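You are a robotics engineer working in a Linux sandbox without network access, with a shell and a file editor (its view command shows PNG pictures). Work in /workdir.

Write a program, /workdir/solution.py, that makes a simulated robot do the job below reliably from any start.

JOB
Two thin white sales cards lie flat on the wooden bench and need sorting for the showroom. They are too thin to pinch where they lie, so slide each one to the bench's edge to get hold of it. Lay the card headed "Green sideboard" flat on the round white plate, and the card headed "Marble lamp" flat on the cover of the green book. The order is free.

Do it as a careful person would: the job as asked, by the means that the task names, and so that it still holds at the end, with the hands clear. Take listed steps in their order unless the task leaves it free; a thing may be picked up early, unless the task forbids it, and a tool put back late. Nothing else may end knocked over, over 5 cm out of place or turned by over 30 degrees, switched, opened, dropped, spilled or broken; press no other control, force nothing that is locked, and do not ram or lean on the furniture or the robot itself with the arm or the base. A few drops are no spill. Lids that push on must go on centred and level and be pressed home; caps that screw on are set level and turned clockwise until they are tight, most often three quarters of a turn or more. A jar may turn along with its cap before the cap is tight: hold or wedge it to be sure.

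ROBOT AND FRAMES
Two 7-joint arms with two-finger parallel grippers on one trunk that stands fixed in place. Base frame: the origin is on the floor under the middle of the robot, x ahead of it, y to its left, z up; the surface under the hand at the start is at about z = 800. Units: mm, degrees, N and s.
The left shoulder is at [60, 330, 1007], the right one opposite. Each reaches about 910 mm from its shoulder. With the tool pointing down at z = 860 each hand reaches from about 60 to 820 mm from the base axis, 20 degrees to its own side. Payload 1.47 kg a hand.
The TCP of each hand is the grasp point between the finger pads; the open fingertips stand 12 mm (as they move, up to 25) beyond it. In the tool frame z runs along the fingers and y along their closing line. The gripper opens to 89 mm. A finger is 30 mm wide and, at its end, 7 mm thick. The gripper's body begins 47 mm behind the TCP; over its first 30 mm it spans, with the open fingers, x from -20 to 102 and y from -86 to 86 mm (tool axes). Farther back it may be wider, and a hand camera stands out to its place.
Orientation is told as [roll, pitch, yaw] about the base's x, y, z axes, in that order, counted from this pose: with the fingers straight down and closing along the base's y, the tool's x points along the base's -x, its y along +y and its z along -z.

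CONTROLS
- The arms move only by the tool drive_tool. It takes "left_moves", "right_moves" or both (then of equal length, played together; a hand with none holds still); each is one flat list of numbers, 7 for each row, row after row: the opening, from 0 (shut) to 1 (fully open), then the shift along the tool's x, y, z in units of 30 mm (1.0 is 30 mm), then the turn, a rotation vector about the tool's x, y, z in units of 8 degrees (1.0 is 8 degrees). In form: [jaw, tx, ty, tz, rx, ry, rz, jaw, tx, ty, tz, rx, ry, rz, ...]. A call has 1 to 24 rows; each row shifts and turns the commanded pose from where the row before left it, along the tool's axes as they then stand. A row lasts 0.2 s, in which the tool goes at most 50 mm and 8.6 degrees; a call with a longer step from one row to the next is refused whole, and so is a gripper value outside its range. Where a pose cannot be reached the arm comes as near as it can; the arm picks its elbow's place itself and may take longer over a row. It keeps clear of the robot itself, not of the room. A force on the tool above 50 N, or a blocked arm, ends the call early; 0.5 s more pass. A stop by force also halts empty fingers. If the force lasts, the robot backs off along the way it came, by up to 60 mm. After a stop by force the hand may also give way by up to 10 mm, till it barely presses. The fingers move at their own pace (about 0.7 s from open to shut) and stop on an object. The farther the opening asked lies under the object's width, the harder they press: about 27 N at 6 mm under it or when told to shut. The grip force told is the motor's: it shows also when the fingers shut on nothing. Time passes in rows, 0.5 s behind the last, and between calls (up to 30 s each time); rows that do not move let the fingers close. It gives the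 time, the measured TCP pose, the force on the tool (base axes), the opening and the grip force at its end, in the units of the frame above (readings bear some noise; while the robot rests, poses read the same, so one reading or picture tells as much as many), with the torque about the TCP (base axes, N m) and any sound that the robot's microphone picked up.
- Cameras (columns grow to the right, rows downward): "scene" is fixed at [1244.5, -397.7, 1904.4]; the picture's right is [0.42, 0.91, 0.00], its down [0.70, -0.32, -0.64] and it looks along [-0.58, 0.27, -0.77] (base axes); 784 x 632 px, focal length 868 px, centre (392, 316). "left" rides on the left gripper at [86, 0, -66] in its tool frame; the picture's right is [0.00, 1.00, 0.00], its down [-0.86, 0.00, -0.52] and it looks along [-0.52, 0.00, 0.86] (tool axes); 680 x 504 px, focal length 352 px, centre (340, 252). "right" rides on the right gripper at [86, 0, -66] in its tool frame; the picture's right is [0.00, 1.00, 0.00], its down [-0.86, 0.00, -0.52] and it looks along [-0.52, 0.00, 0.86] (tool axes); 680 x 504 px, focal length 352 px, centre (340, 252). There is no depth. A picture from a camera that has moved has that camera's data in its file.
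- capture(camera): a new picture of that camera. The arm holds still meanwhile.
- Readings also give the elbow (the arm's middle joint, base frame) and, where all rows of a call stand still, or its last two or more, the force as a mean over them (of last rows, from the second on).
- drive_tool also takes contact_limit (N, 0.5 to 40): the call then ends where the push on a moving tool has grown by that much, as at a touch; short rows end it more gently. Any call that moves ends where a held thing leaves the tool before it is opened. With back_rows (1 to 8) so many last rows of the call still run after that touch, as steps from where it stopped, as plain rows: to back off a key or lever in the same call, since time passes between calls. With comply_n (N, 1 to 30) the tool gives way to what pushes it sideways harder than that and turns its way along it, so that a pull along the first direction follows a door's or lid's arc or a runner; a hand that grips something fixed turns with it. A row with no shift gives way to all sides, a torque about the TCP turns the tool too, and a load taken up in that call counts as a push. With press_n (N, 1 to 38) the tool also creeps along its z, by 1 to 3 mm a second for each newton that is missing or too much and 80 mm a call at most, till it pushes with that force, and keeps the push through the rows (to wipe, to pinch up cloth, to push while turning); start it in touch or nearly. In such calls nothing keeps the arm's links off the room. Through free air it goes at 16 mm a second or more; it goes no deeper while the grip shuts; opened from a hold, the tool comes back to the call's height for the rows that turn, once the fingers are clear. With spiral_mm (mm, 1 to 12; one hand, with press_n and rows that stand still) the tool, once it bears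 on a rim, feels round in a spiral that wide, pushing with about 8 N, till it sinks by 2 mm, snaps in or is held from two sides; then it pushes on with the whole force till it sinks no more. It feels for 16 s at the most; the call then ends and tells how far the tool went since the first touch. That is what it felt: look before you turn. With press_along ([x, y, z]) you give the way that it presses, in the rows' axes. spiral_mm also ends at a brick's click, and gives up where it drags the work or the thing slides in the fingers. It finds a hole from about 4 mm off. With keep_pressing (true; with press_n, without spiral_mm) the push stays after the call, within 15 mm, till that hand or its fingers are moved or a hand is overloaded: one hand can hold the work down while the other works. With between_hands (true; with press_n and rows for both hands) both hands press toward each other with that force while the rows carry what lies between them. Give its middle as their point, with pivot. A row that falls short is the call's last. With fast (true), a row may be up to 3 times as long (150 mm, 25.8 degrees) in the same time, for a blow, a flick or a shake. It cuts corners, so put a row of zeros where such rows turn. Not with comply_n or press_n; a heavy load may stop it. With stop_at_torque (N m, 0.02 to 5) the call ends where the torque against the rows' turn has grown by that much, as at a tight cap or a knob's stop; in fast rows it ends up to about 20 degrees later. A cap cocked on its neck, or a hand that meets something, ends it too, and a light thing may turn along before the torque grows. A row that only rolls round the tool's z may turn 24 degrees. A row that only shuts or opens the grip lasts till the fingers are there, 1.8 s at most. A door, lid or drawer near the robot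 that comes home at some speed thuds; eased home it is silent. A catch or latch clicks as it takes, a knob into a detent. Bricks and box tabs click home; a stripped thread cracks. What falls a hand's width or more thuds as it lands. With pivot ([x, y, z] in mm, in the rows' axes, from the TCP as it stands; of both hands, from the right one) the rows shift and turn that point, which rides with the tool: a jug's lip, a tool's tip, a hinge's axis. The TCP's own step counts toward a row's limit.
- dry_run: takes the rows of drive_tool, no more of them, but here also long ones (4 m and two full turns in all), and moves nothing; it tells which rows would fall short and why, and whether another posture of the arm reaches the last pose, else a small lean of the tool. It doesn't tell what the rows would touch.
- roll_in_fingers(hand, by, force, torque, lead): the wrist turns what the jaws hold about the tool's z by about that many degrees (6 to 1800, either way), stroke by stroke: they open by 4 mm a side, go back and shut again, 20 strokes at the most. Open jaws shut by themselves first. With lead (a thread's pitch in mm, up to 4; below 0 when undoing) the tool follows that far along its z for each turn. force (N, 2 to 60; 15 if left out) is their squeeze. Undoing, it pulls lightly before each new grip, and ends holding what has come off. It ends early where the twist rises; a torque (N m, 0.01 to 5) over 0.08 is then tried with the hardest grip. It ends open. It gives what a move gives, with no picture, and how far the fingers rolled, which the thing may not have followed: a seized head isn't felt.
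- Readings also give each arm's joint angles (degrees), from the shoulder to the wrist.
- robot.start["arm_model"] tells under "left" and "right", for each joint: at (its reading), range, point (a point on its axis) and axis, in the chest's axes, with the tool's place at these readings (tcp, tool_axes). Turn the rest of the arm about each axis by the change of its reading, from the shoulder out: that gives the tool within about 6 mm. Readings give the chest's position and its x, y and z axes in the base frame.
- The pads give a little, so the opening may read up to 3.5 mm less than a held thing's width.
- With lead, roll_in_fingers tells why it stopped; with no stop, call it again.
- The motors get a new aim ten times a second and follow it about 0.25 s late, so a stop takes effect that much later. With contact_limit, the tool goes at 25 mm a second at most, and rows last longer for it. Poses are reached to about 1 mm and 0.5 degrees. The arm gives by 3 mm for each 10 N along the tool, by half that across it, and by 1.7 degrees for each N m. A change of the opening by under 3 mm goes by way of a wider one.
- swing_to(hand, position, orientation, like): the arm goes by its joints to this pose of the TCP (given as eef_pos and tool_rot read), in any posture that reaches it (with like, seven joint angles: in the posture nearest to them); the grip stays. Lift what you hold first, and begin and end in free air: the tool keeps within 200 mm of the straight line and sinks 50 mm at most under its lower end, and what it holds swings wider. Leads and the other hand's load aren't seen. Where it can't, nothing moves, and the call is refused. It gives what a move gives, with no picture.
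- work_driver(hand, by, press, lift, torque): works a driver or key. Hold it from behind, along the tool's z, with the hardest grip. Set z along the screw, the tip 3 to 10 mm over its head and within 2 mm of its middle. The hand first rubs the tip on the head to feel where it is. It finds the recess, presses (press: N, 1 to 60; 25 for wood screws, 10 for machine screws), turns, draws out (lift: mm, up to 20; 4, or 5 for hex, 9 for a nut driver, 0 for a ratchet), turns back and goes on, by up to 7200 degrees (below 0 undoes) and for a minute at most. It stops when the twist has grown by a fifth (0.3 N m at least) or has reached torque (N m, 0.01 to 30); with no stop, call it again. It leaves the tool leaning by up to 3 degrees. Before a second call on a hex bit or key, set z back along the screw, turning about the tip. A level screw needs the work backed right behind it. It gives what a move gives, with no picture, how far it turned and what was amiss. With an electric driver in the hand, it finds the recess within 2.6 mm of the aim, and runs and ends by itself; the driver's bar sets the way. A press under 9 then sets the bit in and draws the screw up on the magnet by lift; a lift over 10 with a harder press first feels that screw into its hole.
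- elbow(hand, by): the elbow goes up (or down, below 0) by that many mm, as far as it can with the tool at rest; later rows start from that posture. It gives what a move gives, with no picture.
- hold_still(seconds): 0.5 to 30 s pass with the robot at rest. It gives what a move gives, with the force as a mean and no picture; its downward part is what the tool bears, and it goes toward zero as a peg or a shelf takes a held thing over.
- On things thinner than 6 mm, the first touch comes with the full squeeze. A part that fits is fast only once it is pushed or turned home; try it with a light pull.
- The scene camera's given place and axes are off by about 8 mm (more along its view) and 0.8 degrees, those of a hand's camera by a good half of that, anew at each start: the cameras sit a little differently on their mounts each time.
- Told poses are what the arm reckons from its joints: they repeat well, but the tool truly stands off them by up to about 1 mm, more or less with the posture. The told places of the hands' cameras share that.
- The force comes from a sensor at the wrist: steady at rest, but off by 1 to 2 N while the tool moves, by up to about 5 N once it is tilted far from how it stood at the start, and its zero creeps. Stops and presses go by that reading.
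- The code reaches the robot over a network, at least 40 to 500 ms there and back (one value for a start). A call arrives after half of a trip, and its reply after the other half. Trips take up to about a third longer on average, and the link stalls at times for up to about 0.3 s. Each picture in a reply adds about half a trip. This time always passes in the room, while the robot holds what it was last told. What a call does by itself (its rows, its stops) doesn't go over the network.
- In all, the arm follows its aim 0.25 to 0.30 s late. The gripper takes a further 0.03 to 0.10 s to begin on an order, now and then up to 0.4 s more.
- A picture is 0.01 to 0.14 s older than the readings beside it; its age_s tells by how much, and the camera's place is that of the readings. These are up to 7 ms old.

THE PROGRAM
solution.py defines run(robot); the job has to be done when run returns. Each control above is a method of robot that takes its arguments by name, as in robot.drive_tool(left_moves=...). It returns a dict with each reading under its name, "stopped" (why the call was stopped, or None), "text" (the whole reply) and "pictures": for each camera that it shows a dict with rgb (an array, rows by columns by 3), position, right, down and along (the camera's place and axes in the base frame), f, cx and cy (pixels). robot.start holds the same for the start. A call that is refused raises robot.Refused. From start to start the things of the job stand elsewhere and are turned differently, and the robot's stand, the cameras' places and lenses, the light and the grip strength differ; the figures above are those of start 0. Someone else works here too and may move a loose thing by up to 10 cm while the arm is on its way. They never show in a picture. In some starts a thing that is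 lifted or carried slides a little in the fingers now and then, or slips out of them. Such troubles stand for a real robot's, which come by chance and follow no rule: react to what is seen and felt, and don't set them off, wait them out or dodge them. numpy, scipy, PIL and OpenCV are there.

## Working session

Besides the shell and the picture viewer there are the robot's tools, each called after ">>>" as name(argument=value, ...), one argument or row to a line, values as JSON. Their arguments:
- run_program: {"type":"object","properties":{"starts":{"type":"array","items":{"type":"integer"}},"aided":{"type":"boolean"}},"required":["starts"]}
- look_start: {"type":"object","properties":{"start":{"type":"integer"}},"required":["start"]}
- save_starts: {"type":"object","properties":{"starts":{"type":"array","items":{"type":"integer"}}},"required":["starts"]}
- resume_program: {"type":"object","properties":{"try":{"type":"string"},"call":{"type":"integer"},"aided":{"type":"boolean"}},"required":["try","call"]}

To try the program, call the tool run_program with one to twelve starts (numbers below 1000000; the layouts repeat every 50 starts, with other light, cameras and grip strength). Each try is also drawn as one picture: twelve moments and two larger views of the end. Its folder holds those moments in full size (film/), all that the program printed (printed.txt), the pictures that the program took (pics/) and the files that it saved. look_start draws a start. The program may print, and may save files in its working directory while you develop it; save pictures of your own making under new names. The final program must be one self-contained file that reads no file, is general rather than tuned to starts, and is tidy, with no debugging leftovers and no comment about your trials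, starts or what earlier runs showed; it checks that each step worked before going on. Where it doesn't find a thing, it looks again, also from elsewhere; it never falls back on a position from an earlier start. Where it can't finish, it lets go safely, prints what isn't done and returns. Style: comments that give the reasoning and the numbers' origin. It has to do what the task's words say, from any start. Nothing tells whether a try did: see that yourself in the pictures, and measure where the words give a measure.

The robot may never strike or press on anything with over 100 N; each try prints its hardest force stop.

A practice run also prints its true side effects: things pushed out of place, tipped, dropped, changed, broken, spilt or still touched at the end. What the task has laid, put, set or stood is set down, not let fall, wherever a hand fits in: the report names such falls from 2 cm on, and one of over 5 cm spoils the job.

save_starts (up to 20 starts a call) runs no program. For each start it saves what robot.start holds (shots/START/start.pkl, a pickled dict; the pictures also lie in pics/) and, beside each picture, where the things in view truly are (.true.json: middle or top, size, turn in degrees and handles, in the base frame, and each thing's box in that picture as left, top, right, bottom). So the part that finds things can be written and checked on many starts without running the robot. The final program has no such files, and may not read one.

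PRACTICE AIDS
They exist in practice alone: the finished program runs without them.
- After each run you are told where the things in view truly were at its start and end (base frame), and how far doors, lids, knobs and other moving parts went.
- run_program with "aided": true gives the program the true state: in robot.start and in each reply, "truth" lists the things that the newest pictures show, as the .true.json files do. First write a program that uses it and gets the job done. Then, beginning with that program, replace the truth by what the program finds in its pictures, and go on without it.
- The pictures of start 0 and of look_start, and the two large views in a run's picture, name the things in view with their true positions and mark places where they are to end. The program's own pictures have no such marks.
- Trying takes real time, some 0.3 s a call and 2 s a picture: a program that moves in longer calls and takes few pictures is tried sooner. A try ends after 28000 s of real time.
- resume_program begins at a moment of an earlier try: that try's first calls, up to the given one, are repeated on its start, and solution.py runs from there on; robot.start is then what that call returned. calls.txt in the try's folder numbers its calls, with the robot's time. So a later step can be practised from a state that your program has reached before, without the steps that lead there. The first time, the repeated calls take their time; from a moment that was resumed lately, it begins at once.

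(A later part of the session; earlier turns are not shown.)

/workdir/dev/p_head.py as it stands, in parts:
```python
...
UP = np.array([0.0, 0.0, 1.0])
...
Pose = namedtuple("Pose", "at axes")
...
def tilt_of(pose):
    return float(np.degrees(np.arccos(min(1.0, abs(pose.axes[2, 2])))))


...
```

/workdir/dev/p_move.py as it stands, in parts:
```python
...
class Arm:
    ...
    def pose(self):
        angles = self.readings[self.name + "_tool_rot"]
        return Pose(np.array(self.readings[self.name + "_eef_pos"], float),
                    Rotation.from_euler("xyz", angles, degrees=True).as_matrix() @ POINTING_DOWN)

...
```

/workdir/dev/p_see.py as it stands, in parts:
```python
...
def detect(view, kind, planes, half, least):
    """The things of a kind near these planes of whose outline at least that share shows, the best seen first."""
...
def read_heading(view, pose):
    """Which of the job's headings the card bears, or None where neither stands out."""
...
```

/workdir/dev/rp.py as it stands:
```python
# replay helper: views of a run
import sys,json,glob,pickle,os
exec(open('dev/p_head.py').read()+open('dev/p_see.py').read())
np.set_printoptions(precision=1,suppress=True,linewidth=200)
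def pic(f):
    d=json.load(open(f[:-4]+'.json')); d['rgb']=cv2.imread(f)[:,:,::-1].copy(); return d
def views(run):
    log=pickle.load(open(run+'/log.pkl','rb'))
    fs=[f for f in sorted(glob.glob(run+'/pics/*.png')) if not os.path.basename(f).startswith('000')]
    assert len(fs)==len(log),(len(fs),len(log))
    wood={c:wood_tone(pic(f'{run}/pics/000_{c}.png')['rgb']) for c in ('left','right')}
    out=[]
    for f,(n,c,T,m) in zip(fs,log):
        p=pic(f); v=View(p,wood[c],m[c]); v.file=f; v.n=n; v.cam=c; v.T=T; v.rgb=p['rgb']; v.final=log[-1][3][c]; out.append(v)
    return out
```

```bash
cd /workdir; for s in 2 102 69 119 103 114; do echo == $s; grep -E "dry:|= measure_hold|= watch|Looking again|> set_right|> push|swing|= hover" runs/047_start$s/printed.txt | cut -c1-170; done
```

```text
== 2
    [2] t=6.8 swing l [389.7, 379.8, 1150.2] F=[-0.5, 0.6, 0.3] w=88.7 q=[40, -52, -27, 127, -28, 82, 19] el=[-78, 479, 1224] 
    [4] t=14.6 swing r [390.1, -380.2, 1149.7] F=[-0.3, 0.4, -0.2] w=88.7 q=[40, -52, -28, 128, -28, 82, 18] el=[-78, -480, 1224] 
= measure_hold True held [ 0.8  0.  37.5] Marbl [ 327.3 -103.5  850.8] y66 t8.8
= hover yaw -44
= measure_hold True held [ 1.4 -0.  36.9] Marbl [630.5 -34.8 861.9] y24 t25.4
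= watch book [631.4 -32.9 822.9] y174 t0.0
    [101] t=199.8 swing r [390.4, -380.0, 1149.8] F=[-0.3, 0.2, -0.3] w=88.7 q=[41, -52, -28, 127, -28, 82, 19] el=[-78, -480, 1224] 
    [144] t=289.1 swing l [389.6, 379.7, 1149.7] F=[-0.5, 0.7, 0.3] w=88.7 q=[41, -52, -27, 127, -28, 82, 19] el=[-78, 480, 1224] 
= measure_hold True held [ 0.6 -0.  40.9] Green [331.6 121.2 850.5] y56 t9.3
= hover yaw 44
    [159] dry: right hand would fall short: row 4 (row 4: the arm is stretched; short by 27.0 mm and 3.0 degrees; no clear posture reaches the last pose from here; it doe
= measure_hold True held [ 0.1 -0.  40.1] Green [616.  425.9 860.4] y104 t28.1
= watch plate [610.5 420.1 819.8] y0 t0.0
    [170] t=346.6 swing l [390.1, 380.4, 1149.4] F=[-0.3, 0.6, 0.1] w=88.7 q=[41, -52, -28, 128, -28, 82, 19] el=[-78, 481, 1223] 
== 102
    [2] t=5.6 swing l [389.8, 379.9, 1150.0] F=[-0.2, 0.1, 0.6] w=88.7 q=[41, -52, -28, 127, -28, 82, 19] el=[-78, 480, 1224] 
    [4] t=12.5 swing r [389.5, -380.1, 1150.4] F=[0.2, 0.1, 0.1] w=88.7 q=[41, -52, -28, 127, -28, 82, 18] el=[-78, -481, 1223] 
= measure_hold True held [ 0.8 -0.  41.1] Marbl [ 331.3 -105.   850.4] y66 t9.2
= hover yaw -44
= measure_hold True held [ 2.  -0.  42.1] Marbl [632.7 -35.6 862.4] y23 t25.2
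= watch book [632.8 -32.9 825.3] y175 t0.0
    [101] t=172.6 swing r [390.6, -380.0, 1149.8] F=[0.0, 0.7, 0.2] w=88.7 q=[41, -52, -28, 127, -28, 81, 18] el=[-78, -481, 1224] 
    [137] t=241.2 swing l [390.5, 380.4, 1150.6] F=[-0.8, 0.0, 1.1] w=88.7 q=[41, -52, -28, 127, -28, 82, 19] el=[-77, 481, 1224] 
= measure_hold True held [-1.   0.  37.7] Green [328.9 124.3 850.4] y58 t9.2
= hover yaw 44
    [152] dry: right hand would fall short: row 4 (row 4: the arm is stretched; short by 26.0 mm and 3.0 degrees; no clear posture reaches the last pose from here; it doe
= measure_hold True held [-0.7  0.  38.7] Green [617.8 427.6 858.2] y105 t28.2
= watch plate [612.1 421.  820. ] y-0 t0.0
    [163] t=289.5 swing l [390.4, 379.7, 1150.3] F=[-1.1, 0.3, 1.2] w=88.7 q=[41, -52, -28, 128, -28, 82, 19] el=[-78, 481, 1224] 
== 69
    [2] t=6.8 swing r [389.4, -379.8, 1149.5] F=[0.0, 0.1, 0.4] w=88.8 q=[40, -52, -27, 127, -28, 82, 19] el=[-78, -479, 1224] 
    [4] t=12.3 swing l [389.9, 380.1, 1149.8] F=[0.0, -0.3, 0.5] w=88.8 q=[41, -52, -28, 127, -28, 82, 19] el=[-78, 481, 1224] 
    [41] t=60.8 swing r [389.8, -380.5, 1150.0] F=[-0.1, 0.2, 0.6] w=88.8 q=[41, -52, -28, 127, -28, 82, 19] el=[-78, -481, 1223] 
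= measure_hold True held [ 0.6  0.  65.6] Marbl [355.7 -86.6 850. ] y161 t9.0
= hover yaw 3
= measure_hold True held [ 0.5  0.  66.7] Marbl [637.3 -80.2 862.9] y163 t20.0
= watch book [637.  -79.8 824.8] y82 t0.0
    [110] t=189.6 swing r [390.2, -380.2, 1150.0] F=[0.0, 0.0, 0.1] w=88.8 q=[41, -52, -28, 128, -28, 81, 19] el=[-78, -481, 1223] 
    [162] t=291.1 swing l [389.6, 379.4, 1149.6] F=[-0.5, -0.4, -0.3] w=88.8 q=[41, -52, -28, 127, -28, 82, 18] el=[-78, 480, 1224] 
= measure_hold True held [-0.3  0.  69.6] Green [359.2 102.6 847.8] y158 t9.1
= hover yaw 24
= measure_hold True held [-2.  0. 71.] Green [715.5 204.9 859.6] y-179 t22.8
= watch plate [713.  200.4 822.1] y-0 t0.0
    [187] t=338.9 swing l [389.8, 379.7, 1149.7] F=[-0.4, -0.2, 0.0] w=88.8 q=[41, -52, -28, 127, -28, 82, 19] el=[-78, 481, 1223] 
== 119
    [2] t=5.5 swing l [390.0, 380.1, 1150.1] F=[0.1, 0.2, 0.1] w=88.7 q=[41, -52, -28, 127, -28, 82, 18] el=[-78, 480, 1224] 
    [4] t=12.7 swing r [390.1, -380.4, 1149.7] F=[0.1, 0.2, -0.3] w=88.7 q=[41, -52, -28, 127, -28, 82, 18] el=[-78, -480, 1224] 
    [41] t=68.2 swing r [389.9, -380.1, 1150.2] F=[-0.2, -0.4, 0.2] w=88.7 q=[41, -52, -28, 127, -28, 82, 19] el=[-77, -482, 1223] 
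Looking again: "Marble lamp" is not under the fingertips
= measure_hold True held [ 0.8  0.  62.5] Marbl [353.1 -84.6 847.6] y157 t9.3
= hover yaw -44
= measure_hold True held [-0.1  0.  62.2] Marbl [634.7 -79.  861.4] y112 t19.9
= watch book [635.9 -81.1 821.9] y81 t0.0
    [134] t=246.2 swing r [390.5, -378.5, 1149.4] F=[-0.1, -0.2, -0.1] w=88.7 q=[41, -52, -28, 128, -28, 81, 19] el=[-77, -481, 1224] 
    [182] t=348.0 swing l [389.7, 379.9, 1149.9] F=[-0.3, -0.2, -0.5] w=88.7 q=[41, -52, -28, 127, -28, 82, 19] el=[-77, 480, 1224] 
= measure_hold True held [-0.2  0.  63.3] Green [353.9 106.7 847.5] y159 t9.2
= hover yaw 24
= measure_hold True held [-0.8 -0.  63.9] Green [716.8 202.2 857.6] y-179 t24.2
= watch plate [710.9 200.6 820. ] y-1 t0.0
    [207] t=400.1 swing l [390.1, 380.6, 1150.4] F=[-0.1, -0.2, 0.0] w=88.7 q=[41, -52, -28, 127, -28, 82, 18] el=[-78, 480, 1224] 
== 103
    [2] t=5.8 swing l [390.2, 379.7, 1149.8] F=[-0.1, 0.0, 0.2] w=88.8 q=[40, -52, -28, 127, -28, 82, 19] el=[-78, 480, 1224] 
    [4] t=12.1 swing r [389.8, -380.3, 1150.8] F=[-0.2, -0.2, -0.1] w=88.8 q=[41, -52, -28, 127, -28, 82, 19] el=[-78, -481, 1223] 
Looking again: "Green sideboard" is not under the fingertips
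    [91] t=117.2 swing l [389.8, 380.3, 1149.9] F=[0.7, 0.2, 0.1] w=88.8 q=[41, -52, -28, 127, -28, 82, 18] el=[-78, 480, 1223] 
= measure_hold True held [ 0.6 -0.  40.8] Green [381.  103.2 851.7] y64 t9.0
= hover yaw 35
= measure_hold True held [ 1.7  0.  40.3] Green [638.6 331.3 858.5] y101 t28.1
= watch plate [632.6 324.8 820.4] y13 t0.0
    [116] t=166.2 swing l [390.1, 380.8, 1150.0] F=[0.4, 0.4, -0.2] w=88.8 q=[40, -52, -28, 127, -28, 81, 18] el=[-78, 481, 1223] 
= measure_hold True held [ 0.3  0.  40.7] Marbl [ 380.4 -102.9  851.1] y73 t8.9
= hover yaw 13
= measure_hold True held [ 0.5  0.  41. ] Marbl [655.8  53.5 861.3] y87 t25.9
= watch book [654.   52.8 822.7] y110 t0.0
    [174] t=270.8 swing r [389.8, -380.8, 1150.1] F=[-0.1, -0.4, 0.1] w=88.8 q=[41, -52, -28, 127, -28, 82, 19] el=[-78, -481, 1223] 
== 114
    [2] t=5.8 swing r [389.9, -379.9, 1150.5] F=[-1.2, -0.2, -0.5] w=88.9 q=[41, -52, -28, 127, -28, 82, 19] el=[-78, -481, 1223] 
    [4] t=12.1 swing l [389.9, 379.8, 1149.7] F=[0.3, -0.1, -0.2] w=88.9 q=[41, -52, -28, 127, -28, 82, 19] el=[-78, 480, 1224] 
    [76] t=117.7 swing l [390.2, 380.1, 1149.8] F=[-0.1, 0.1, -0.4] w=88.9 q=[41, -52, -28, 127, -28, 82, 19] el=[-78, 481, 1224] 
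= measure_hold True held [-2.1  0.  60.3] Green [401.1 106.1 848. ] y171 t9.3
= hover yaw 32
= measure_hold True held [-3.  -0.  60.8] Green [577.6 304.8 857.6] y-158 t25.0
= watch plate [571.7 302.3 820.3] y-15 t0.0
    [101] t=165.6 swing l [390.4, 380.4, 1149.5] F=[-0.2, 0.0, -0.1] w=88.9 q=[41, -52, -28, 127, -28, 82, 18] el=[-77, 481, 1224] 
= measure_hold True held [-1.7 -0.  40.1] Marbl [ 380.2 -110.   851.3] y98 t8.8
= hover yaw -11
= measure_hold True held [-1.6 -0.  40.6] Marbl [ 594.2 -127.2  856.6] y86 t27.1
= watch book [ 595.6 -129.1  823.3] y97 t0.0
    [162] t=283.8 swing r [390.4, -380.2, 1149.7] F=[-1.4, -0.2, -0.9] w=88.9 q=[41, -52, -28, 127, -28, 82, 19] el=[-77, -481, 1224] 
```

```bash
cd /workdir; cat > /tmp/v.py <<'E'
exec(open('dev/rp.py').read())
a={v.n:v for v in views('runs/040_start2')}
for n in (325,329):
    v=a[n]; p=np.array([500,139,800.]) if n==325 else np.array([628,-36,800.])
    fits=detect(v,'card',[Pose(p+UP*3,np.eye(3)),Pose(p+UP*22,np.eye(3))],(330,330),0.6)
    for f in fits: print(n,f.pose.at,round(tilt_of(f.pose),1),round(f.seen,2),read_heading(v,f.pose))
cv2.imwrite('dev/a.jpg',np.hstack([a[325].rgb,a[329].rgb])[:,:,::-1])
E
python3 /tmp/v.py
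```

```text
325 [500.3 139.  800.4] 2.2 1.0 Green sideboard
325 [634.5 -54.9 799.3] 8.4 0.8 Marble lamp
329 [627.1 -37.3 828.6] 1.6 1.0 Marble lamp
329 [503.6 137.5 802.4] 0.6 0.73 None
```

View /workdir/dev/a.jpg

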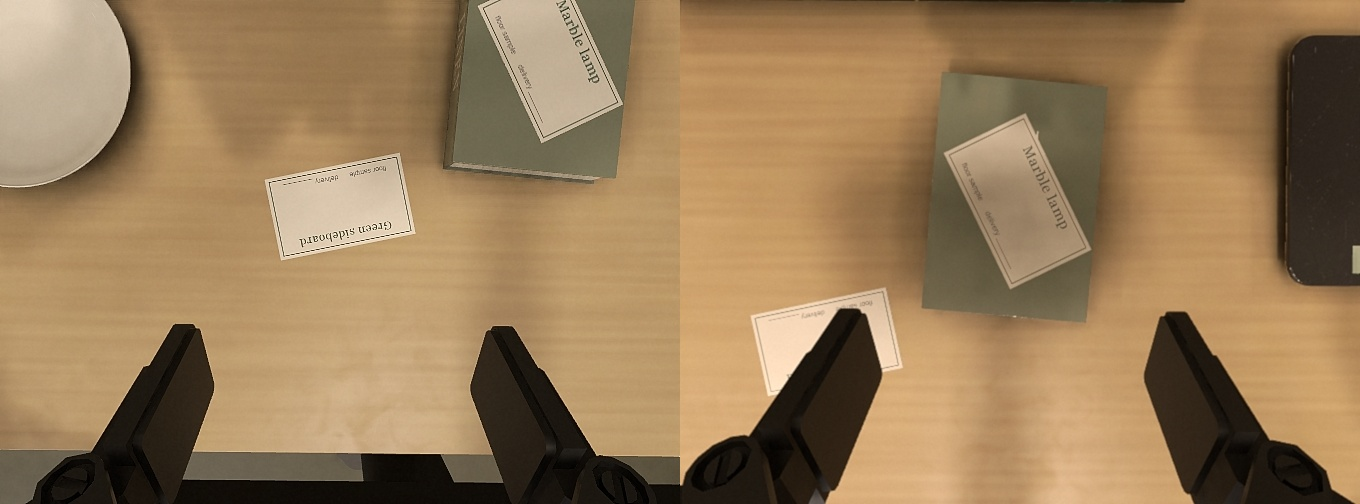

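```bash
cd /workdir; ls; ls dev; wc -l dev/p_*.py; cat dev/build.sh
```

```text
dev
pics
runs
shots
solution.py
start0
a.jpg
bands.pkl
build.sh
e1.py
e2.py
e3.py
e4.py
e5.py
e6.py
e7.py
ed.py
geo.py
good_026.py
good_031.py
k2.py
kin.py
lib0.py
m1.jpg
m2.jpg
m_G.png
m_M.png
mont.py
off.sh
old1
old2
p_dbg.py
p_head.py
p_job.py
p_move.py
p_see.py
rep.py
res.py
rp.py
sheet.py
story.py
summ.py
t_b2.py
t_b3.py
t_b4.py
t_bands.py
t_carry.py
t_edge.py
t_false.py
t_layers.py
t_lean.py
t_lean2.py
t_one.py
t_plate.py
t_rest.py
t_see.py
t_shade.py
x_drop.py
x_off.py
x_probe.py
x_res.py
   54 dev/p_dbg.py
   91 dev/p_head.py
  632 dev/p_job.py
  166 dev/p_move.py
  305 dev/p_see.py
 1248 total
#!/bin/bash
# build.sh [dbg [extra]] : assemble solution.py
cd /workdir; cat dev/p_head.py dev/p_see.py dev/p_move.py dev/p_job.py > solution.py
[ -n "$1" ] && cat dev/p_dbg.py >> solution.py
[ -n "$2" ] && cat dev/$2 >> solution.py
python3 -c "import ast;ast.parse(open('solution.py').read())"
```

```bash
cd /workdir; cat dev/p_head.py dev/p_see.py
```

```text
"""Sort two sales cards: slide each to the bench's edge, pinch it there and lay it on its place.

For each card:
  1. The shut fingertips press on it and drag it till about 30 mm of it stand out over the edge.
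  2. The hand turns nearly level, feels for the bench's front with its lower finger and pinches the card.
  3. The other hand's camera watches from above (a hand's own camera sees a held card edge-on) and
     measures the card in the fingers and the plate or book under it.
  4. The card's far end is set down first; the near end then slides down the lower finger.
After each card, and after any trouble, everything is looked for anew and the next step chosen from that.

Units: mm, degrees, N; base frame unless said otherwise.
"""
from collections import namedtuple
from itertools import cycle

import cv2
import numpy as np
from scipy.optimize import least_squares
from scipy.spatial.transform import Rotation

JOBS = {"Green sideboard": "plate", "Marble lamp": "book"}

# The things' sizes, measured in the pictures.
BENCH_Z = 800.0                      # as the task gives it; refined by sight and by touch
EDGE_RADIUS = 6.0                    # the rounding between the bench's top and its front
CARD = np.array([63.5, 38.0])        # half sizes: a 5 x 3 inch card
CARD_BORDER = CARD - 3.8             # the dark line printed round its face
HEADING_FROM_MIDDLE = 26.1           # a heading stands this far toward one long side, centred
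HEADING = {"Green sideboard": (42.6, 4.0), "Marble lamp": (37.2, 5.7)}  # half sizes of its print
BOOK = np.array([100.0, 70.0])       # half sizes of the cover
PLATE_RADIUS = 99.0
TOP = {"book": 28.0, "plate": 20.0}  # the cover and the rim over the bench
REST = {"book": 28.0, "plate": 9.5}  # a laid card over the bench; on the plate its corners lie on the slope

UP = np.array([0.0, 0.0, 1.0])

# A place and three axes (the columns). A card's axes: along its length, across it, out of its face.
Pose = namedtuple("Pose", "at axes")


class Trouble(Exception):
    """A step did not work; the hands withdraw and everything is looked for again."""


def turn(rotation_vector):
    return Rotation.from_rotvec(rotation_vector, degrees=True).as_matrix()


def heading_to(yaw):
    """The level unit vector at this angle from the base's x."""
    return turn(UP * yaw)[:, 0]


def yaw_of(vector):
    return float(np.degrees(np.arctan2(vector[1], vector[0])))


def tilt_of(pose):
    return float(np.degrees(np.arccos(min(1.0, abs(pose.axes[2, 2])))))


def level(vector):
    return np.array([vector[0], vector[1], 0.0])


def apart(a, b):
    """The distance between two places as seen from above."""
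    return float(np.hypot(a[0] - b[0], a[1] - b[1]))


def place(pose, points):
    """Points given in a pose's own plane, in the base frame."""
    return pose.at + points @ pose.axes[:, :2].T


def rectangle(half, spacing):
    """Points along a rectangle's sides, clear of its corners, and their outward normals."""
    points, normals = [], []
    for normal in np.array([(1.0, 0.0), (0.0, 1.0), (-1.0, 0.0), (0.0, -1.0)]):
        along = np.array([-normal[1], normal[0]])
        reach = abs(along @ half) - 3
        for step in np.linspace(-reach, reach, int(2 * reach / spacing) + 1):
            points.append(normal * half + along * step)
            normals.append(normal)
    return np.array(points), np.array(normals)


def corners(pose, half=CARD):
    return place(pose, half * np.array([(1, 1), (-1, 1), (-1, -1), (1, -1)]))


# ---------------------------------------------------------------- seeing

ROUND = np.array([heading_to(angle)[:2] for angle in range(0, 360, 3)])
OUTLINES = {"card": rectangle(CARD_BORDER, 2.0), "book": rectangle(BOOK, 4.0),
            "plate": (ROUND * PLATE_RADIUS, ROUND)}

# A fitted outline: its pose, the share of it that was seen, and where (pixels; indices into the outline).
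Fit = namedtuple("Fit", "pose seen pixels index")


def tones(rgb):
    """Per pixel, in logarithms: red over blue, green over both, brightness.

    A colour cast only adds a constant to these and shade only changes the last."""
    r, g, b = cv2.split(np.log(cv2.GaussianBlur(rgb.astype(np.float32), (0, 0), 0.8) + 4))
    return np.dstack([r - b, g - (r + b) / 2, (r + g + b) / 3])


def wood_tone(rgb):
    """The bench's tones, from a picture in which it makes up most of the brighter half."""
    values = tones(rgb).reshape(-1, 3)
    return np.median(values[values[:, 2] > np.median(values[:, 2])], axis=0)


def ramp(value, zero, one):
    return np.clip((value - zero) / (one - zero), 0, 1).astype(np.float32)


class View:
    """A picture from a hand's camera, sorted into wood, white and green."""

    def __init__(self, picture, wood, mount):
        self.focal, self.centre = picture["f"], np.array([picture["cx"], picture["cy"]])
        self.told = Pose(np.array(picture["position"], float),
                         np.column_stack([picture["right"], picture["down"], picture["along"]]))
        self.mount = mount
        self.grey = picture["rgb"].astype(np.float32).mean(axis=2)
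        # Against the bench, white measures (-0.36, -0.06, +0.3) and the book's cloth (-0.27, +0.03, -0.35);
        # the bench itself stays within 0.07 in the first and falls to -0.6 in shade. The limits lie between.
        warmth, greenness, light = cv2.split(tones(picture["rgb"]) - wood.astype(np.float32))
        # Right beside a thing the shade gets as deep as -1.3; that dark, the robot's black stand may pass for wood.
        self.wood = ramp(warmth, -0.24, -0.08) * ramp(light, -1.7, -1.3)
        self.lit_wood = self.wood * ramp(light, -1.1, -0.8)
        self.white = ramp(warmth, -0.12, -0.24) * ramp(greenness, 0.0, -0.03) * ramp(light, -0.7, -0.4)
        self.green = ramp(warmth, -0.08, -0.2) * ramp(greenness, -0.035, -0.005) * ramp(light, -1.2, -0.9)

    def camera(self, mount=None):
        """Where the camera is: as told, put right by its mount's error (a shift and a turn in its own axes)."""
        mount = self.mount if mount is None else mount
        return Pose(self.told.at + self.told.axes @ mount[:3], self.told.axes @ turn(mount[3:]))

    def pixels(self, points):
        camera = self.camera()
        local = (points - camera.at) @ camera.axes
        return self.centre + self.focal * local[..., :2] / np.maximum(local[..., 2:], 1.0)

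    def on_plane(self, pixels, pose, mount=None):
        """Where the rays through these pixels meet a pose's plane, in that plane's own coordinates."""
        camera = self.camera(mount)
        rays = np.column_stack([(pixels - self.centre) / self.focal, np.ones(len(pixels))])
        rays = rays @ camera.axes.T @ pose.axes
        eye = (camera.at - pose.at) @ pose.axes
        return eye[:2] - rays[:, :2] * eye[2] / rays[:, 2:]

    def sample(self, layer, pixels):
        """A layer's values at these pixels; 0 outside the picture."""
        return cv2.remap(layer, pixels.astype(np.float32), None, cv2.INTER_LINEAR)

    def smooth_grey(self, point, blur):
        """The grey picture, blurred by so many mm as measured at a point."""
        sigma = blur * self.focal / np.linalg.norm(point - self.camera().at)
        return cv2.GaussianBlur(self.grey, (0, 0), max(sigma, 0.3))


def grid(pose, half, step):
    """A grid on a pose's plane: its rows follow the pose's second axis, its columns the first."""
    first, second = np.meshgrid(np.arange(-half[0], half[0], step), np.arange(-half[1], half[1], step))
    return place(pose, np.dstack([first, second]))


def ink_map(grey, size):
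    """How much darker than the paper round them the strokes thinner than so many cells are."""
    paper = cv2.morphologyEx(grey, cv2.MORPH_CLOSE, np.ones((size, size), np.uint8))
    return (paper - grey) / (paper + 10)


def propose(view, kind, plane, half, most):
    """The likeliest rough poses of a thing in a plane, by sliding its outline over the rectified picture."""
    cell = 2.0
    if kind == "card":
        # The printed border shows on any ground, the white plate included. It is a faint line
        # (6 % of contrast with the softest lens), so it is picked out at twice the resolution.
        fine = view.pixels(grid(plane, half, cell / 2))
        paper = cv2.morphologyEx(view.sample(view.white, fine), cv2.MORPH_CLOSE, np.ones((5, 5), np.uint8))
        ink = ramp(ink_map(view.sample(view.smooth_grey(plane.at, 0.4), fine), 5), 0.025, 0.07) * paper
        ink = cv2.GaussianBlur(cv2.dilate(ink, np.ones((3, 3), np.uint8)), (0, 0), 1.2)
        layers = [(ink[::2, ::2], 0.0), ((paper * (1 - ink))[::2, ::2], -19.0)]
    else:
        pixels = view.pixels(grid(plane, half, cell))
        # Beside the book's cover the pale edges of its pages may show.
        inside, outside = (view.green, view.wood + view.white) if kind == "book" else (view.white, view.wood)
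        layers = [(view.sample(inside, pixels), -6.0), (view.sample(outside, pixels), 7.0)]
    points, normals = OUTLINES[kind]
    radius = int(np.linalg.norm(points, axis=1).max() / cell) + 6
    best = np.zeros(layers[0][0].shape, np.float32)
    best_yaw = np.zeros_like(best)
    for yaw in [0] if kind == "plate" else range(0, 180, 4):
        score = np.ones_like(best)
        for layer, offset in layers:
            cells = np.rint((points + offset * normals) @ turn(UP * yaw)[:2, :2].T / cell).astype(int) + radius
            stencil = np.zeros((2 * radius + 1, 2 * radius + 1), np.float32)
            np.add.at(stencil, (cells[:, 1], cells[:, 0]), 1 / len(cells))
            score *= cv2.filter2D(layer, -1, stencil, borderType=cv2.BORDER_CONSTANT)
        best_yaw[score > best] = yaw
        best = np.maximum(best, score)
    poses = []
    while len(poses) < most and best.max() > 0.15:  # 0.15: some 40 % of the outline fit both layers
        row, column = np.unravel_index(best.argmax(), best.shape)
        at = place(plane, np.array([column, row]) * cell - half)
        poses.append(Pose(at, plane.axes @ turn(UP * best_yaw[row, column])))
        cv2.circle(best, (int(column), int(row)), 12, 0, -1)
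    return poses


def outline(view, kind, pose):
    """A thing's outline in its own plane. Where a side of the book faces the camera, it is that side's foot."""
    points, normals = OUTLINES[kind]
    if kind == "book":
        eye = (view.camera().at - pose.at) @ pose.axes
        facing = ((eye[:2] - points) * normals).sum(axis=1, keepdims=True) > 0
        points = points + facing * (eye[:2] - points) * TOP["book"] / (eye[2] + TOP["book"])
    return points, normals


def trace(view, kind, pose, reach):
    """Looks across the expected outline, so far to each side, for the true one. Gives pixels and indices."""
    points, normals = outline(view, kind, pose)
    step = 0.25
    gap = int((1.9 if kind == "card" else 3.0) / step)  # the paper beside the line; the two sides of an edge
    offsets = np.arange(-reach - gap * step, reach + (gap + 0.5) * step, step)
    pixels = view.pixels(place(pose, points[:, None] + offsets[None, :, None] * normals[:, None]))
    inner, middle, outer = slice(None, -2 * gap), slice(gap, -gap), slice(2 * gap, None)
    if kind == "card":
        grey = cv2.blur(view.sample(view.smooth_grey(pose.at, 0.25), pixels), (1, 3))  # joins a dotted line
        white = view.sample(view.white, pixels)
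        paper = np.minimum(grey[:, inner], grey[:, outer])
        response = (paper - grey[:, middle]) / (paper + 10) * np.minimum(white[:, inner], white[:, outer])
        least = 0.02
    else:
        wood = view.sample(view.wood, pixels)
        inside = view.sample(view.green + view.white if kind == "book" else view.white, pixels)
        change = cv2.blur(wood, (gap, 1))
        response = np.minimum(inside[:, inner], wood[:, outer]) * (change[:, outer] - change[:, inner])
        response = cv2.blur(response, (2 * gap + 1, 1), borderType=cv2.BORDER_CONSTANT)
        least = 0.3
    index = np.flatnonzero(response.max(axis=1) > least)
    return pixels[index, response[index].argmax(axis=1) + gap], index


def moved(pose, change):
    """A pose shifted and turned in its own axes."""
    return Pose(pose.at + pose.axes @ change[:3], pose.axes @ turn(change[3:]))


def misfit(view, kind, pose, pixels, index, mount=None):
    """How far traced points lie outside the outline of a thing at this pose."""
    points, normals = outline(view, kind, pose)
    return ((view.on_plane(pixels, pose, mount) - points[index]) * normals[index]).sum(axis=1)


def fit(view, kind, guess):
    """Refines a rough pose. A card may also rise and tilt; the plate and the book stand on the bench."""
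    freedom = np.array([30, 30, 8, 4, 4, 20] if kind == "card" else [30, 30, 1, 0.02, 0.02, 20])
    change = np.zeros(6)
    for reach in (5.0, 3.0, 1.5) if kind == "card" else (22.0, 12.0, 6.0, 4.0):
        pixels, index = trace(view, kind, moved(guess, change), reach)
        if len(index) < 20:
            return Fit(guess, 0.0, pixels, index)
        change = least_squares(
            lambda c: np.r_[misfit(view, kind, moved(guess, c), pixels, index), 0.3 * c / freedom],
            change, loss="cauchy", f_scale=reach / 4, max_nfev=15).x
    pose = moved(guess, change)
    good = abs(misfit(view, kind, pose, pixels, index)) < (0.8 if kind == "card" else 3.0)
    return Fit(pose, good.sum() / len(OUTLINES[kind][0]), pixels[good], index[good])


def untwin(view, card):
    """Tilted the opposite way about the line of sight, a card looks nearly the same. Gives the better of the two."""
    sight = view.camera().at - card.pose.at
    mirror = np.eye(3) - 2 * np.outer(sight, sight) / (sight @ sight)
    twin = fit(view, "card", Pose(card.pose.at, mirror @ card.pose.axes * [1, 1, -1]))
    return twin if twin.seen > card.seen + 0.1 else card


def detect(view, kind, planes, half, least):
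    """The things of a kind near these planes of whose outline at least that share shows, the best seen first."""
    fits = [fit(view, kind, guess) for plane in planes
            for guess in propose(view, kind, plane, np.array(half, float), 4 if kind == "card" else 1)]
    fits = [untwin(view, one) if kind == "card" and 0.5 < one.seen < 0.9 else one for one in fits]
    found = []
    for one in sorted(fits, key=lambda f: -f.seen):
        # Two sides of a card and a line of its print also pass for over half of a card, overlapping the true one.
        if one.seen >= least and all(apart(one.pose.at, f.pose.at) > 50 for f in found):
            found.append(one)
    return found


def word_shape(ink):
    """A line of print at a standard size and contrast, less the band of ink that all lines have in common."""
    line = cv2.GaussianBlur(cv2.resize(ink, (120, 16), interpolation=cv2.INTER_AREA), (0, 0), 1.0)
    line -= line.mean(axis=1, keepdims=True)
    return line / (line.std() + 1e-6)


def typeset(text):
    page = np.zeros((90, 40 * len(text)), np.uint8)
    cv2.putText(page, text, (10, 60), cv2.FONT_HERSHEY_COMPLEX, 1.6, 255, 3)
    left, top, width, height = cv2.boundingRect(page)
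    return word_shape(page[top:top + height, left:left + width].astype(np.float32))


def likeness(seen, wanted):
    """How alike two lines of print are, 1 at best; letters may shift a little, as they do between typefaces."""
    cost = ((seen[:, :, None] - wanted[:, None, :]) ** 2).mean(axis=0)
    size = len(cost)
    total = np.full((size + 1, size + 1), np.inf)
    total[0, 0] = 0
    for i in range(size):
        for j in range(max(0, i - 5), min(size, i + 6)):
            total[i + 1, j + 1] = cost[i, j] + min(total[i, j], total[i, j + 1] + 0.3, total[i + 1, j] + 0.3)
    return 1 - total[-1, -1] / size / 2


def read_heading(view, pose):
    """Which of the job's headings the card bears, or None where neither stands out."""
    grey, cell, margin = view.smooth_grey(pose.at, 0.2), 0.4, 5

    def score(name, end_up):
        axes = pose.axes @ turn(UP * end_up)
        box = grid(Pose(pose.at + axes[:, 1] * HEADING_FROM_MIDDLE, axes), np.add(HEADING[name], margin * cell), cell)
        ink = ink_map(view.sample(grey, view.pixels(box))[::-1], 15)
        return likeness(word_shape(ink[margin:-margin, margin:-margin]), typeset(name))

    # The right words score about 0.85, or 0.5 with a third of them hidden or in glare; the wrong ones under 0.4.
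    (second, _), (first, name) = sorted((max(score(name, 0), score(name, 180)), name) for name in JOBS)
    return name if first > max(0.48, second + 0.15) else None


def find_edge(view, around, half):
    """The bench's front edge as a pose (first axis into the bench, second along the edge), or None.

    It is the straight line at which the wood begins as seen from the robot. The camera has to be over
    the bench; from farther back the wood would begin at the lower side of the bench's front."""
    points = grid(around, half, 0.5)[::6]
    pixels = view.pixels(points)
    wood = (view.sample(view.lit_wood, pixels) > 0.5).astype(np.uint8)
    wood = cv2.erode(wood, np.ones((1, 9), np.uint8), anchor=(0, 0))
    shown = view.sample(np.ones_like(view.wood), pixels) > 0.99
    rows, first = np.arange(len(points)), wood.argmax(axis=1)
    usable = (first > 16) & shown[rows, first - 16] & (view.sample(view.white, pixels)[rows, first - 6] < 0.5)
    x, y = points[rows, first][usable, :2].T
    if len(x) < 20:
        return None
    # Of the lines within 10 degrees of the base's y, the one with the most points; fingers give slanted ones.
    slopes = np.tan(np.radians(np.arange(-10, 10.1, 0.5)))
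    offsets = x - slopes[:, None] * y
    near = abs(offsets[:, :, None] - offsets[:, None, :]) < 1.8
    inliers = near[np.unravel_index(near.sum(axis=2).argmax(), offsets.shape)]
    if inliers.sum() < 20 or np.ptp(y[inliers]) < 0.5 * half[1]:
        return None
    slope, offset = np.polyfit(y[inliers], x[inliers], 1)
    middle = y[inliers].mean()
    at, axes = np.array([offset + slope * middle, middle, around.at[2]]), turn(-UP * np.degrees(np.arctan(slope)))
    inside, _, above = (view.camera().at - at) @ axes
    if inside < 0:
        return None
    # The line of sight is a tangent to the rounding: the flatter it is, the farther in the bench seems to end.
    return Pose(at - axes[:, 0] * EDGE_RADIUS * (1 - np.tan(np.arctan2(above, inside) / 2)), axes)


def solve_mount(sightings):
    """The error of a camera's mount and the card's pose, from (view, fit) pairs of one card lying flat.

    Gives None where the views disagree, as they do when the card was moved between them."""
    card = sightings[0][1].pose
    card = Pose(card.at, turn(UP * yaw_of(card.axes[:, 0])))

    def card_at(unknowns):
        return moved(card, np.r_[unknowns[6:9], 0, 0, unknowns[9]])

    def errors(unknowns):
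        # The card looks the same turned end for end, so each fit keeps its own numbering of the outline.
        flat = card_at(unknowns)
        return np.concatenate([
            misfit(view, "card", moved(flat, np.r_[np.zeros(5), 180 * (f.pose.axes[:, 0] @ card.axes[:, 0] < 0)]),
                   f.pixels, f.index, unknowns[:6]) for view, f in sightings])

    # The task gives the size of the error: about 4.5 mm and 0.45 degrees.
    usual = np.array([4.5, 4.5, 4.5, 0.45, 0.45, 0.45])
    unknowns = least_squares(lambda u: np.r_[errors(u), 2 * u[:6] / usual], np.zeros(10)).x
    if np.sqrt(np.mean(errors(unknowns) ** 2)) > 0.8:
        return None
    return unknowns[:6], card_at(unknowns)
```

```bash
cd /workdir; cat dev/p_move.py
```

```text
# ---------------------------------------------------------------- moving

TIP = 24.7                            # the fingertips beyond the TCP, shut or nearly; felt on the bench
FULL_GAP = 89.0
CAMERA = np.array([86.0, 0.0, -66.0])  # in the tool's axes; it looks 31 degrees toward the fingers
POINTING_DOWN = np.diag([-1.0, 1.0, -1.0])  # the tool's axes at roll, pitch and yaw 0

# The arm keeps its elbow near where it finds it. From this posture (camera on the hand's far side) every
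# joint stays well inside its range through dragging, pinching and laying down; it is the same for both arms.
REST_JOINTS = [44.0, -53.0, -29.0, 127.0, -30.0, 83.0, 21.0]


def camera_on_top(pitch, yaw):
    """Tool axes: pointing toward yaw, so far below level, the fingers side by side and the camera above."""
    return turn(UP * yaw) @ turn([0, pitch, 0]) @ np.array([[0.0, 0, 1], [0, -1, 0], [1, 0, 0]])


class Arm:
    """One arm: straight moves, touching, dragging and looking."""

    def __init__(self, robot, name, readings):
        self.robot, self.name, self.readings = robot, name, readings
        self.side = 1 if name == "left" else -1
        self.shoulder = np.array([60.0, 330.0 * self.side, 1007.0])
        self.gap = FULL_GAP
        self.held = None  # the pose of a pinched card in the tool's axes
        self.wood = wood_tone(robot.start["pictures"][name]["rgb"])
        self.mount = np.zeros(6)
        # High and to its own side, out of the other arm's way.
        self.rest = Pose(np.array([390.0, 380.0 * self.side, 1150.0]), camera_on_top(70, 0))

    @property
    def pose(self):
        angles = self.readings[self.name + "_tool_rot"]
        return Pose(np.array(self.readings[self.name + "_eef_pos"], float),
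                    Rotation.from_euler("xyz", angles, degrees=True).as_matrix() @ POINTING_DOWN)

    def bearing(self, point):
        return yaw_of(point - self.shoulder)

    def jaws_level(self, pitch, yaw):
        """Tool axes with one finger above the other and the camera toward the robot's middle."""
        return camera_on_top(pitch, yaw) @ turn(UP * 90 * self.side)

    def face_up(self, axes):
        """With the jaws level: the normal of the pads' plane that points upward."""
        return -self.side * axes[:, 1]

    def rows(self, goals, step, turn_step):
        """drive_tool rows along straight lines from the present pose through the goals."""
        rows, (at, axes) = [], self.pose
        for goal in goals:
            shift = goal.at - at
            spin = Rotation.from_matrix(axes.T @ goal.axes).as_rotvec(degrees=True)
            count = int(np.ceil(max(np.linalg.norm(shift) / step, np.linalg.norm(spin) / turn_step, 1)))
            for _ in range(count):
                rows.append([self.gap / FULL_GAP, *(shift @ axes / count / 30), *(spin / count / 8)])
                axes = axes @ turn(spin / count)
            at = goal.at
        return rows

    def moves(self, rows):
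        return {self.name + "_moves": [float(value) for row in rows for value in row]}

    def drive(self, rows, **options):
        """Plays rows, 24 to a call. Gives why they were stopped, or None."""
        for first in range(0, len(rows), 24):
            reply = self.robot.drive_tool(**self.moves(rows[first:first + 24]), **options)
            self.readings.update(reply)
            if reply["stopped"]:
                return reply["stopped"]
        return None

    def can_reach(self, *goals):
        return "every row is in reach" in self.robot.dry_run(**self.moves(self.rows(goals, 200, 40)[:24]))["text"]

    def check_hold(self):
        """On a card the shut fingers read 0.3 to 0.5 mm; on nothing they read 0."""
        if self.held and self.readings[self.name + "_width"] < 0.15:
            self.held = None
            raise Trouble("the card slipped out of the fingers")

    def move(self, *goals, step=45.0, turn_step=8.0, touch=None):
        """Goes through the goals. With touch (N) it stops at a touch, and tells whether there was one."""
        options = {"contact_limit": touch} if touch else {}
        stopped = self.drive(self.rows(goals, step, turn_step), **options)
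        self.check_hold()
        if stopped and "held thing left" in stopped and not self.held:
            # Not this hand's concern: it was the other's card, or one that has just been let go.
            stopped = self.drive(self.rows(goals[-1:], step, turn_step), **options)
        if stopped and touch and "changed by as much as was asked" in stopped:
            return True
        if stopped:
            raise Trouble(f"the {self.name} arm was {stopped}")
        off_turn = Rotation.from_matrix(self.pose.axes.T @ goals[-1].axes).magnitude()
        if np.linalg.norm(self.pose.at - goals[-1].at) > 6 or np.degrees(off_turn) > 4:
            raise Trouble(f"the {self.name} arm fell short of {goals[-1].at.round()}")
        return False

    def lift(self, height):
        """Rises from whatever it touches. After a press the arm springs some mm, so the end is checked loosely."""
        at, axes = self.pose
        self.drive(self.rows([Pose(at + UP * 12, axes)], 4, 8)
                   + self.rows([Pose(at + UP * max(height - 12, 0), axes)], 30, 8))
        missing = at[2] + height - self.pose.at[2]
        if missing > 12:
            # Too folded or too stretched to go straight up, the arm rises on a slant toward the middle of its reach.
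            slant = heading_to(self.bearing(at)) * np.sign(550 - apart(at, self.shoulder))
            self.move(Pose(self.pose.at + (UP + slant) * missing, axes), step=20)

    def set_gap(self, gap):
        self.gap = gap
        return self.drive([[gap / FULL_GAP] + [0.0] * 6] * 3)

    def drag(self, by, force):
        """With the fingertips on a card, presses and moves by so much. Tells whether it went all the way.

        The card creeps under the fingertips, the more the faster they go: with 8 N at 9 mm/s it lags by 3 %.
        Its friction (4 N) bends the arm back by 3 mm, so the rows go that much farther and return. Should a
        fingertip catch, the limit ends the pull; at this pace the stop's delay adds only 15 N."""
        still = [[0.0] * 7]
        self.drive(still * 6, press_n=force)
        at, axes = self.pose
        rows = self.rows([Pose(at + by + by / np.linalg.norm(by) * 3, axes), Pose(at + by, axes)], 1.8, 8)
        return not self.drive(rows + still, press_n=force, contact_limit=12)

    def park(self):
        """Goes to the rest pose, and back into the rest posture if the elbow has wandered."""
        if np.linalg.norm(self.pose.at - self.rest.at) > 5:
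            self.gap = FULL_GAP
            # A camera on the hand's near side is left there: the swing takes it round the way the wrist allows.
            facing = self.pose.axes[:, 0] @ self.rest.axes[:, 0] > -0.5
            goal = self.rest if facing else Pose(self.rest.at, self.pose.axes)
            # It may fall short; the swing does the rest.
            self.drive(self.rows([goal], 45, 8))
        if np.abs(np.subtract(self.readings[self.name + "_joint angles"], REST_JOINTS)).max() > 15:
            # A swing may sink by 50 mm and turn the gripper, which stands out 102 mm, toward the book.
            too_low = BENCH_Z + TOP["book"] + 50 + 102 - self.pose.at[2]
            if too_low > 0:
                self.lift(too_low + 30)
            angles = Rotation.from_matrix(self.rest.axes @ POINTING_DOWN).as_euler("xyz", degrees=True)
            self.readings.update(self.robot.swing_to(
                hand=self.name, position=self.rest.at.tolist(), orientation=angles.tolist(), like=REST_JOINTS))

    def view(self):
        return View(self.robot.capture(camera=self.name)["pictures"][self.name], self.wood, self.mount)

    def vantage(self, point, height, back, yaw):
        """The tool's pose that has the camera so high over a point and so far back from it, facing yaw.

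        The point then shows 8 degrees above the picture's middle, clear of the fingers."""
        axes = camera_on_top(np.degrees(np.arctan2(height, back)) - 31 + 8, yaw)
        return Pose(point + UP * height - heading_to(yaw) * back - axes @ CAMERA, axes)

    def go_to_see(self, point, height, back=0.0, yaw=None):
        """Takes the camera over a point; where that is out of reach, to as near as it gets."""
        yaw = self.bearing(point) if yaw is None else yaw
        for more in (0, 60, -60, 120, -120, 200):
            goal = self.vantage(point, height, back + more, yaw)
            if self.can_reach(goal):
                self.gap = FULL_GAP
                self.move(goal)
                return
        raise Trouble(f"the {self.name} camera cannot get over {point.round()}")
```

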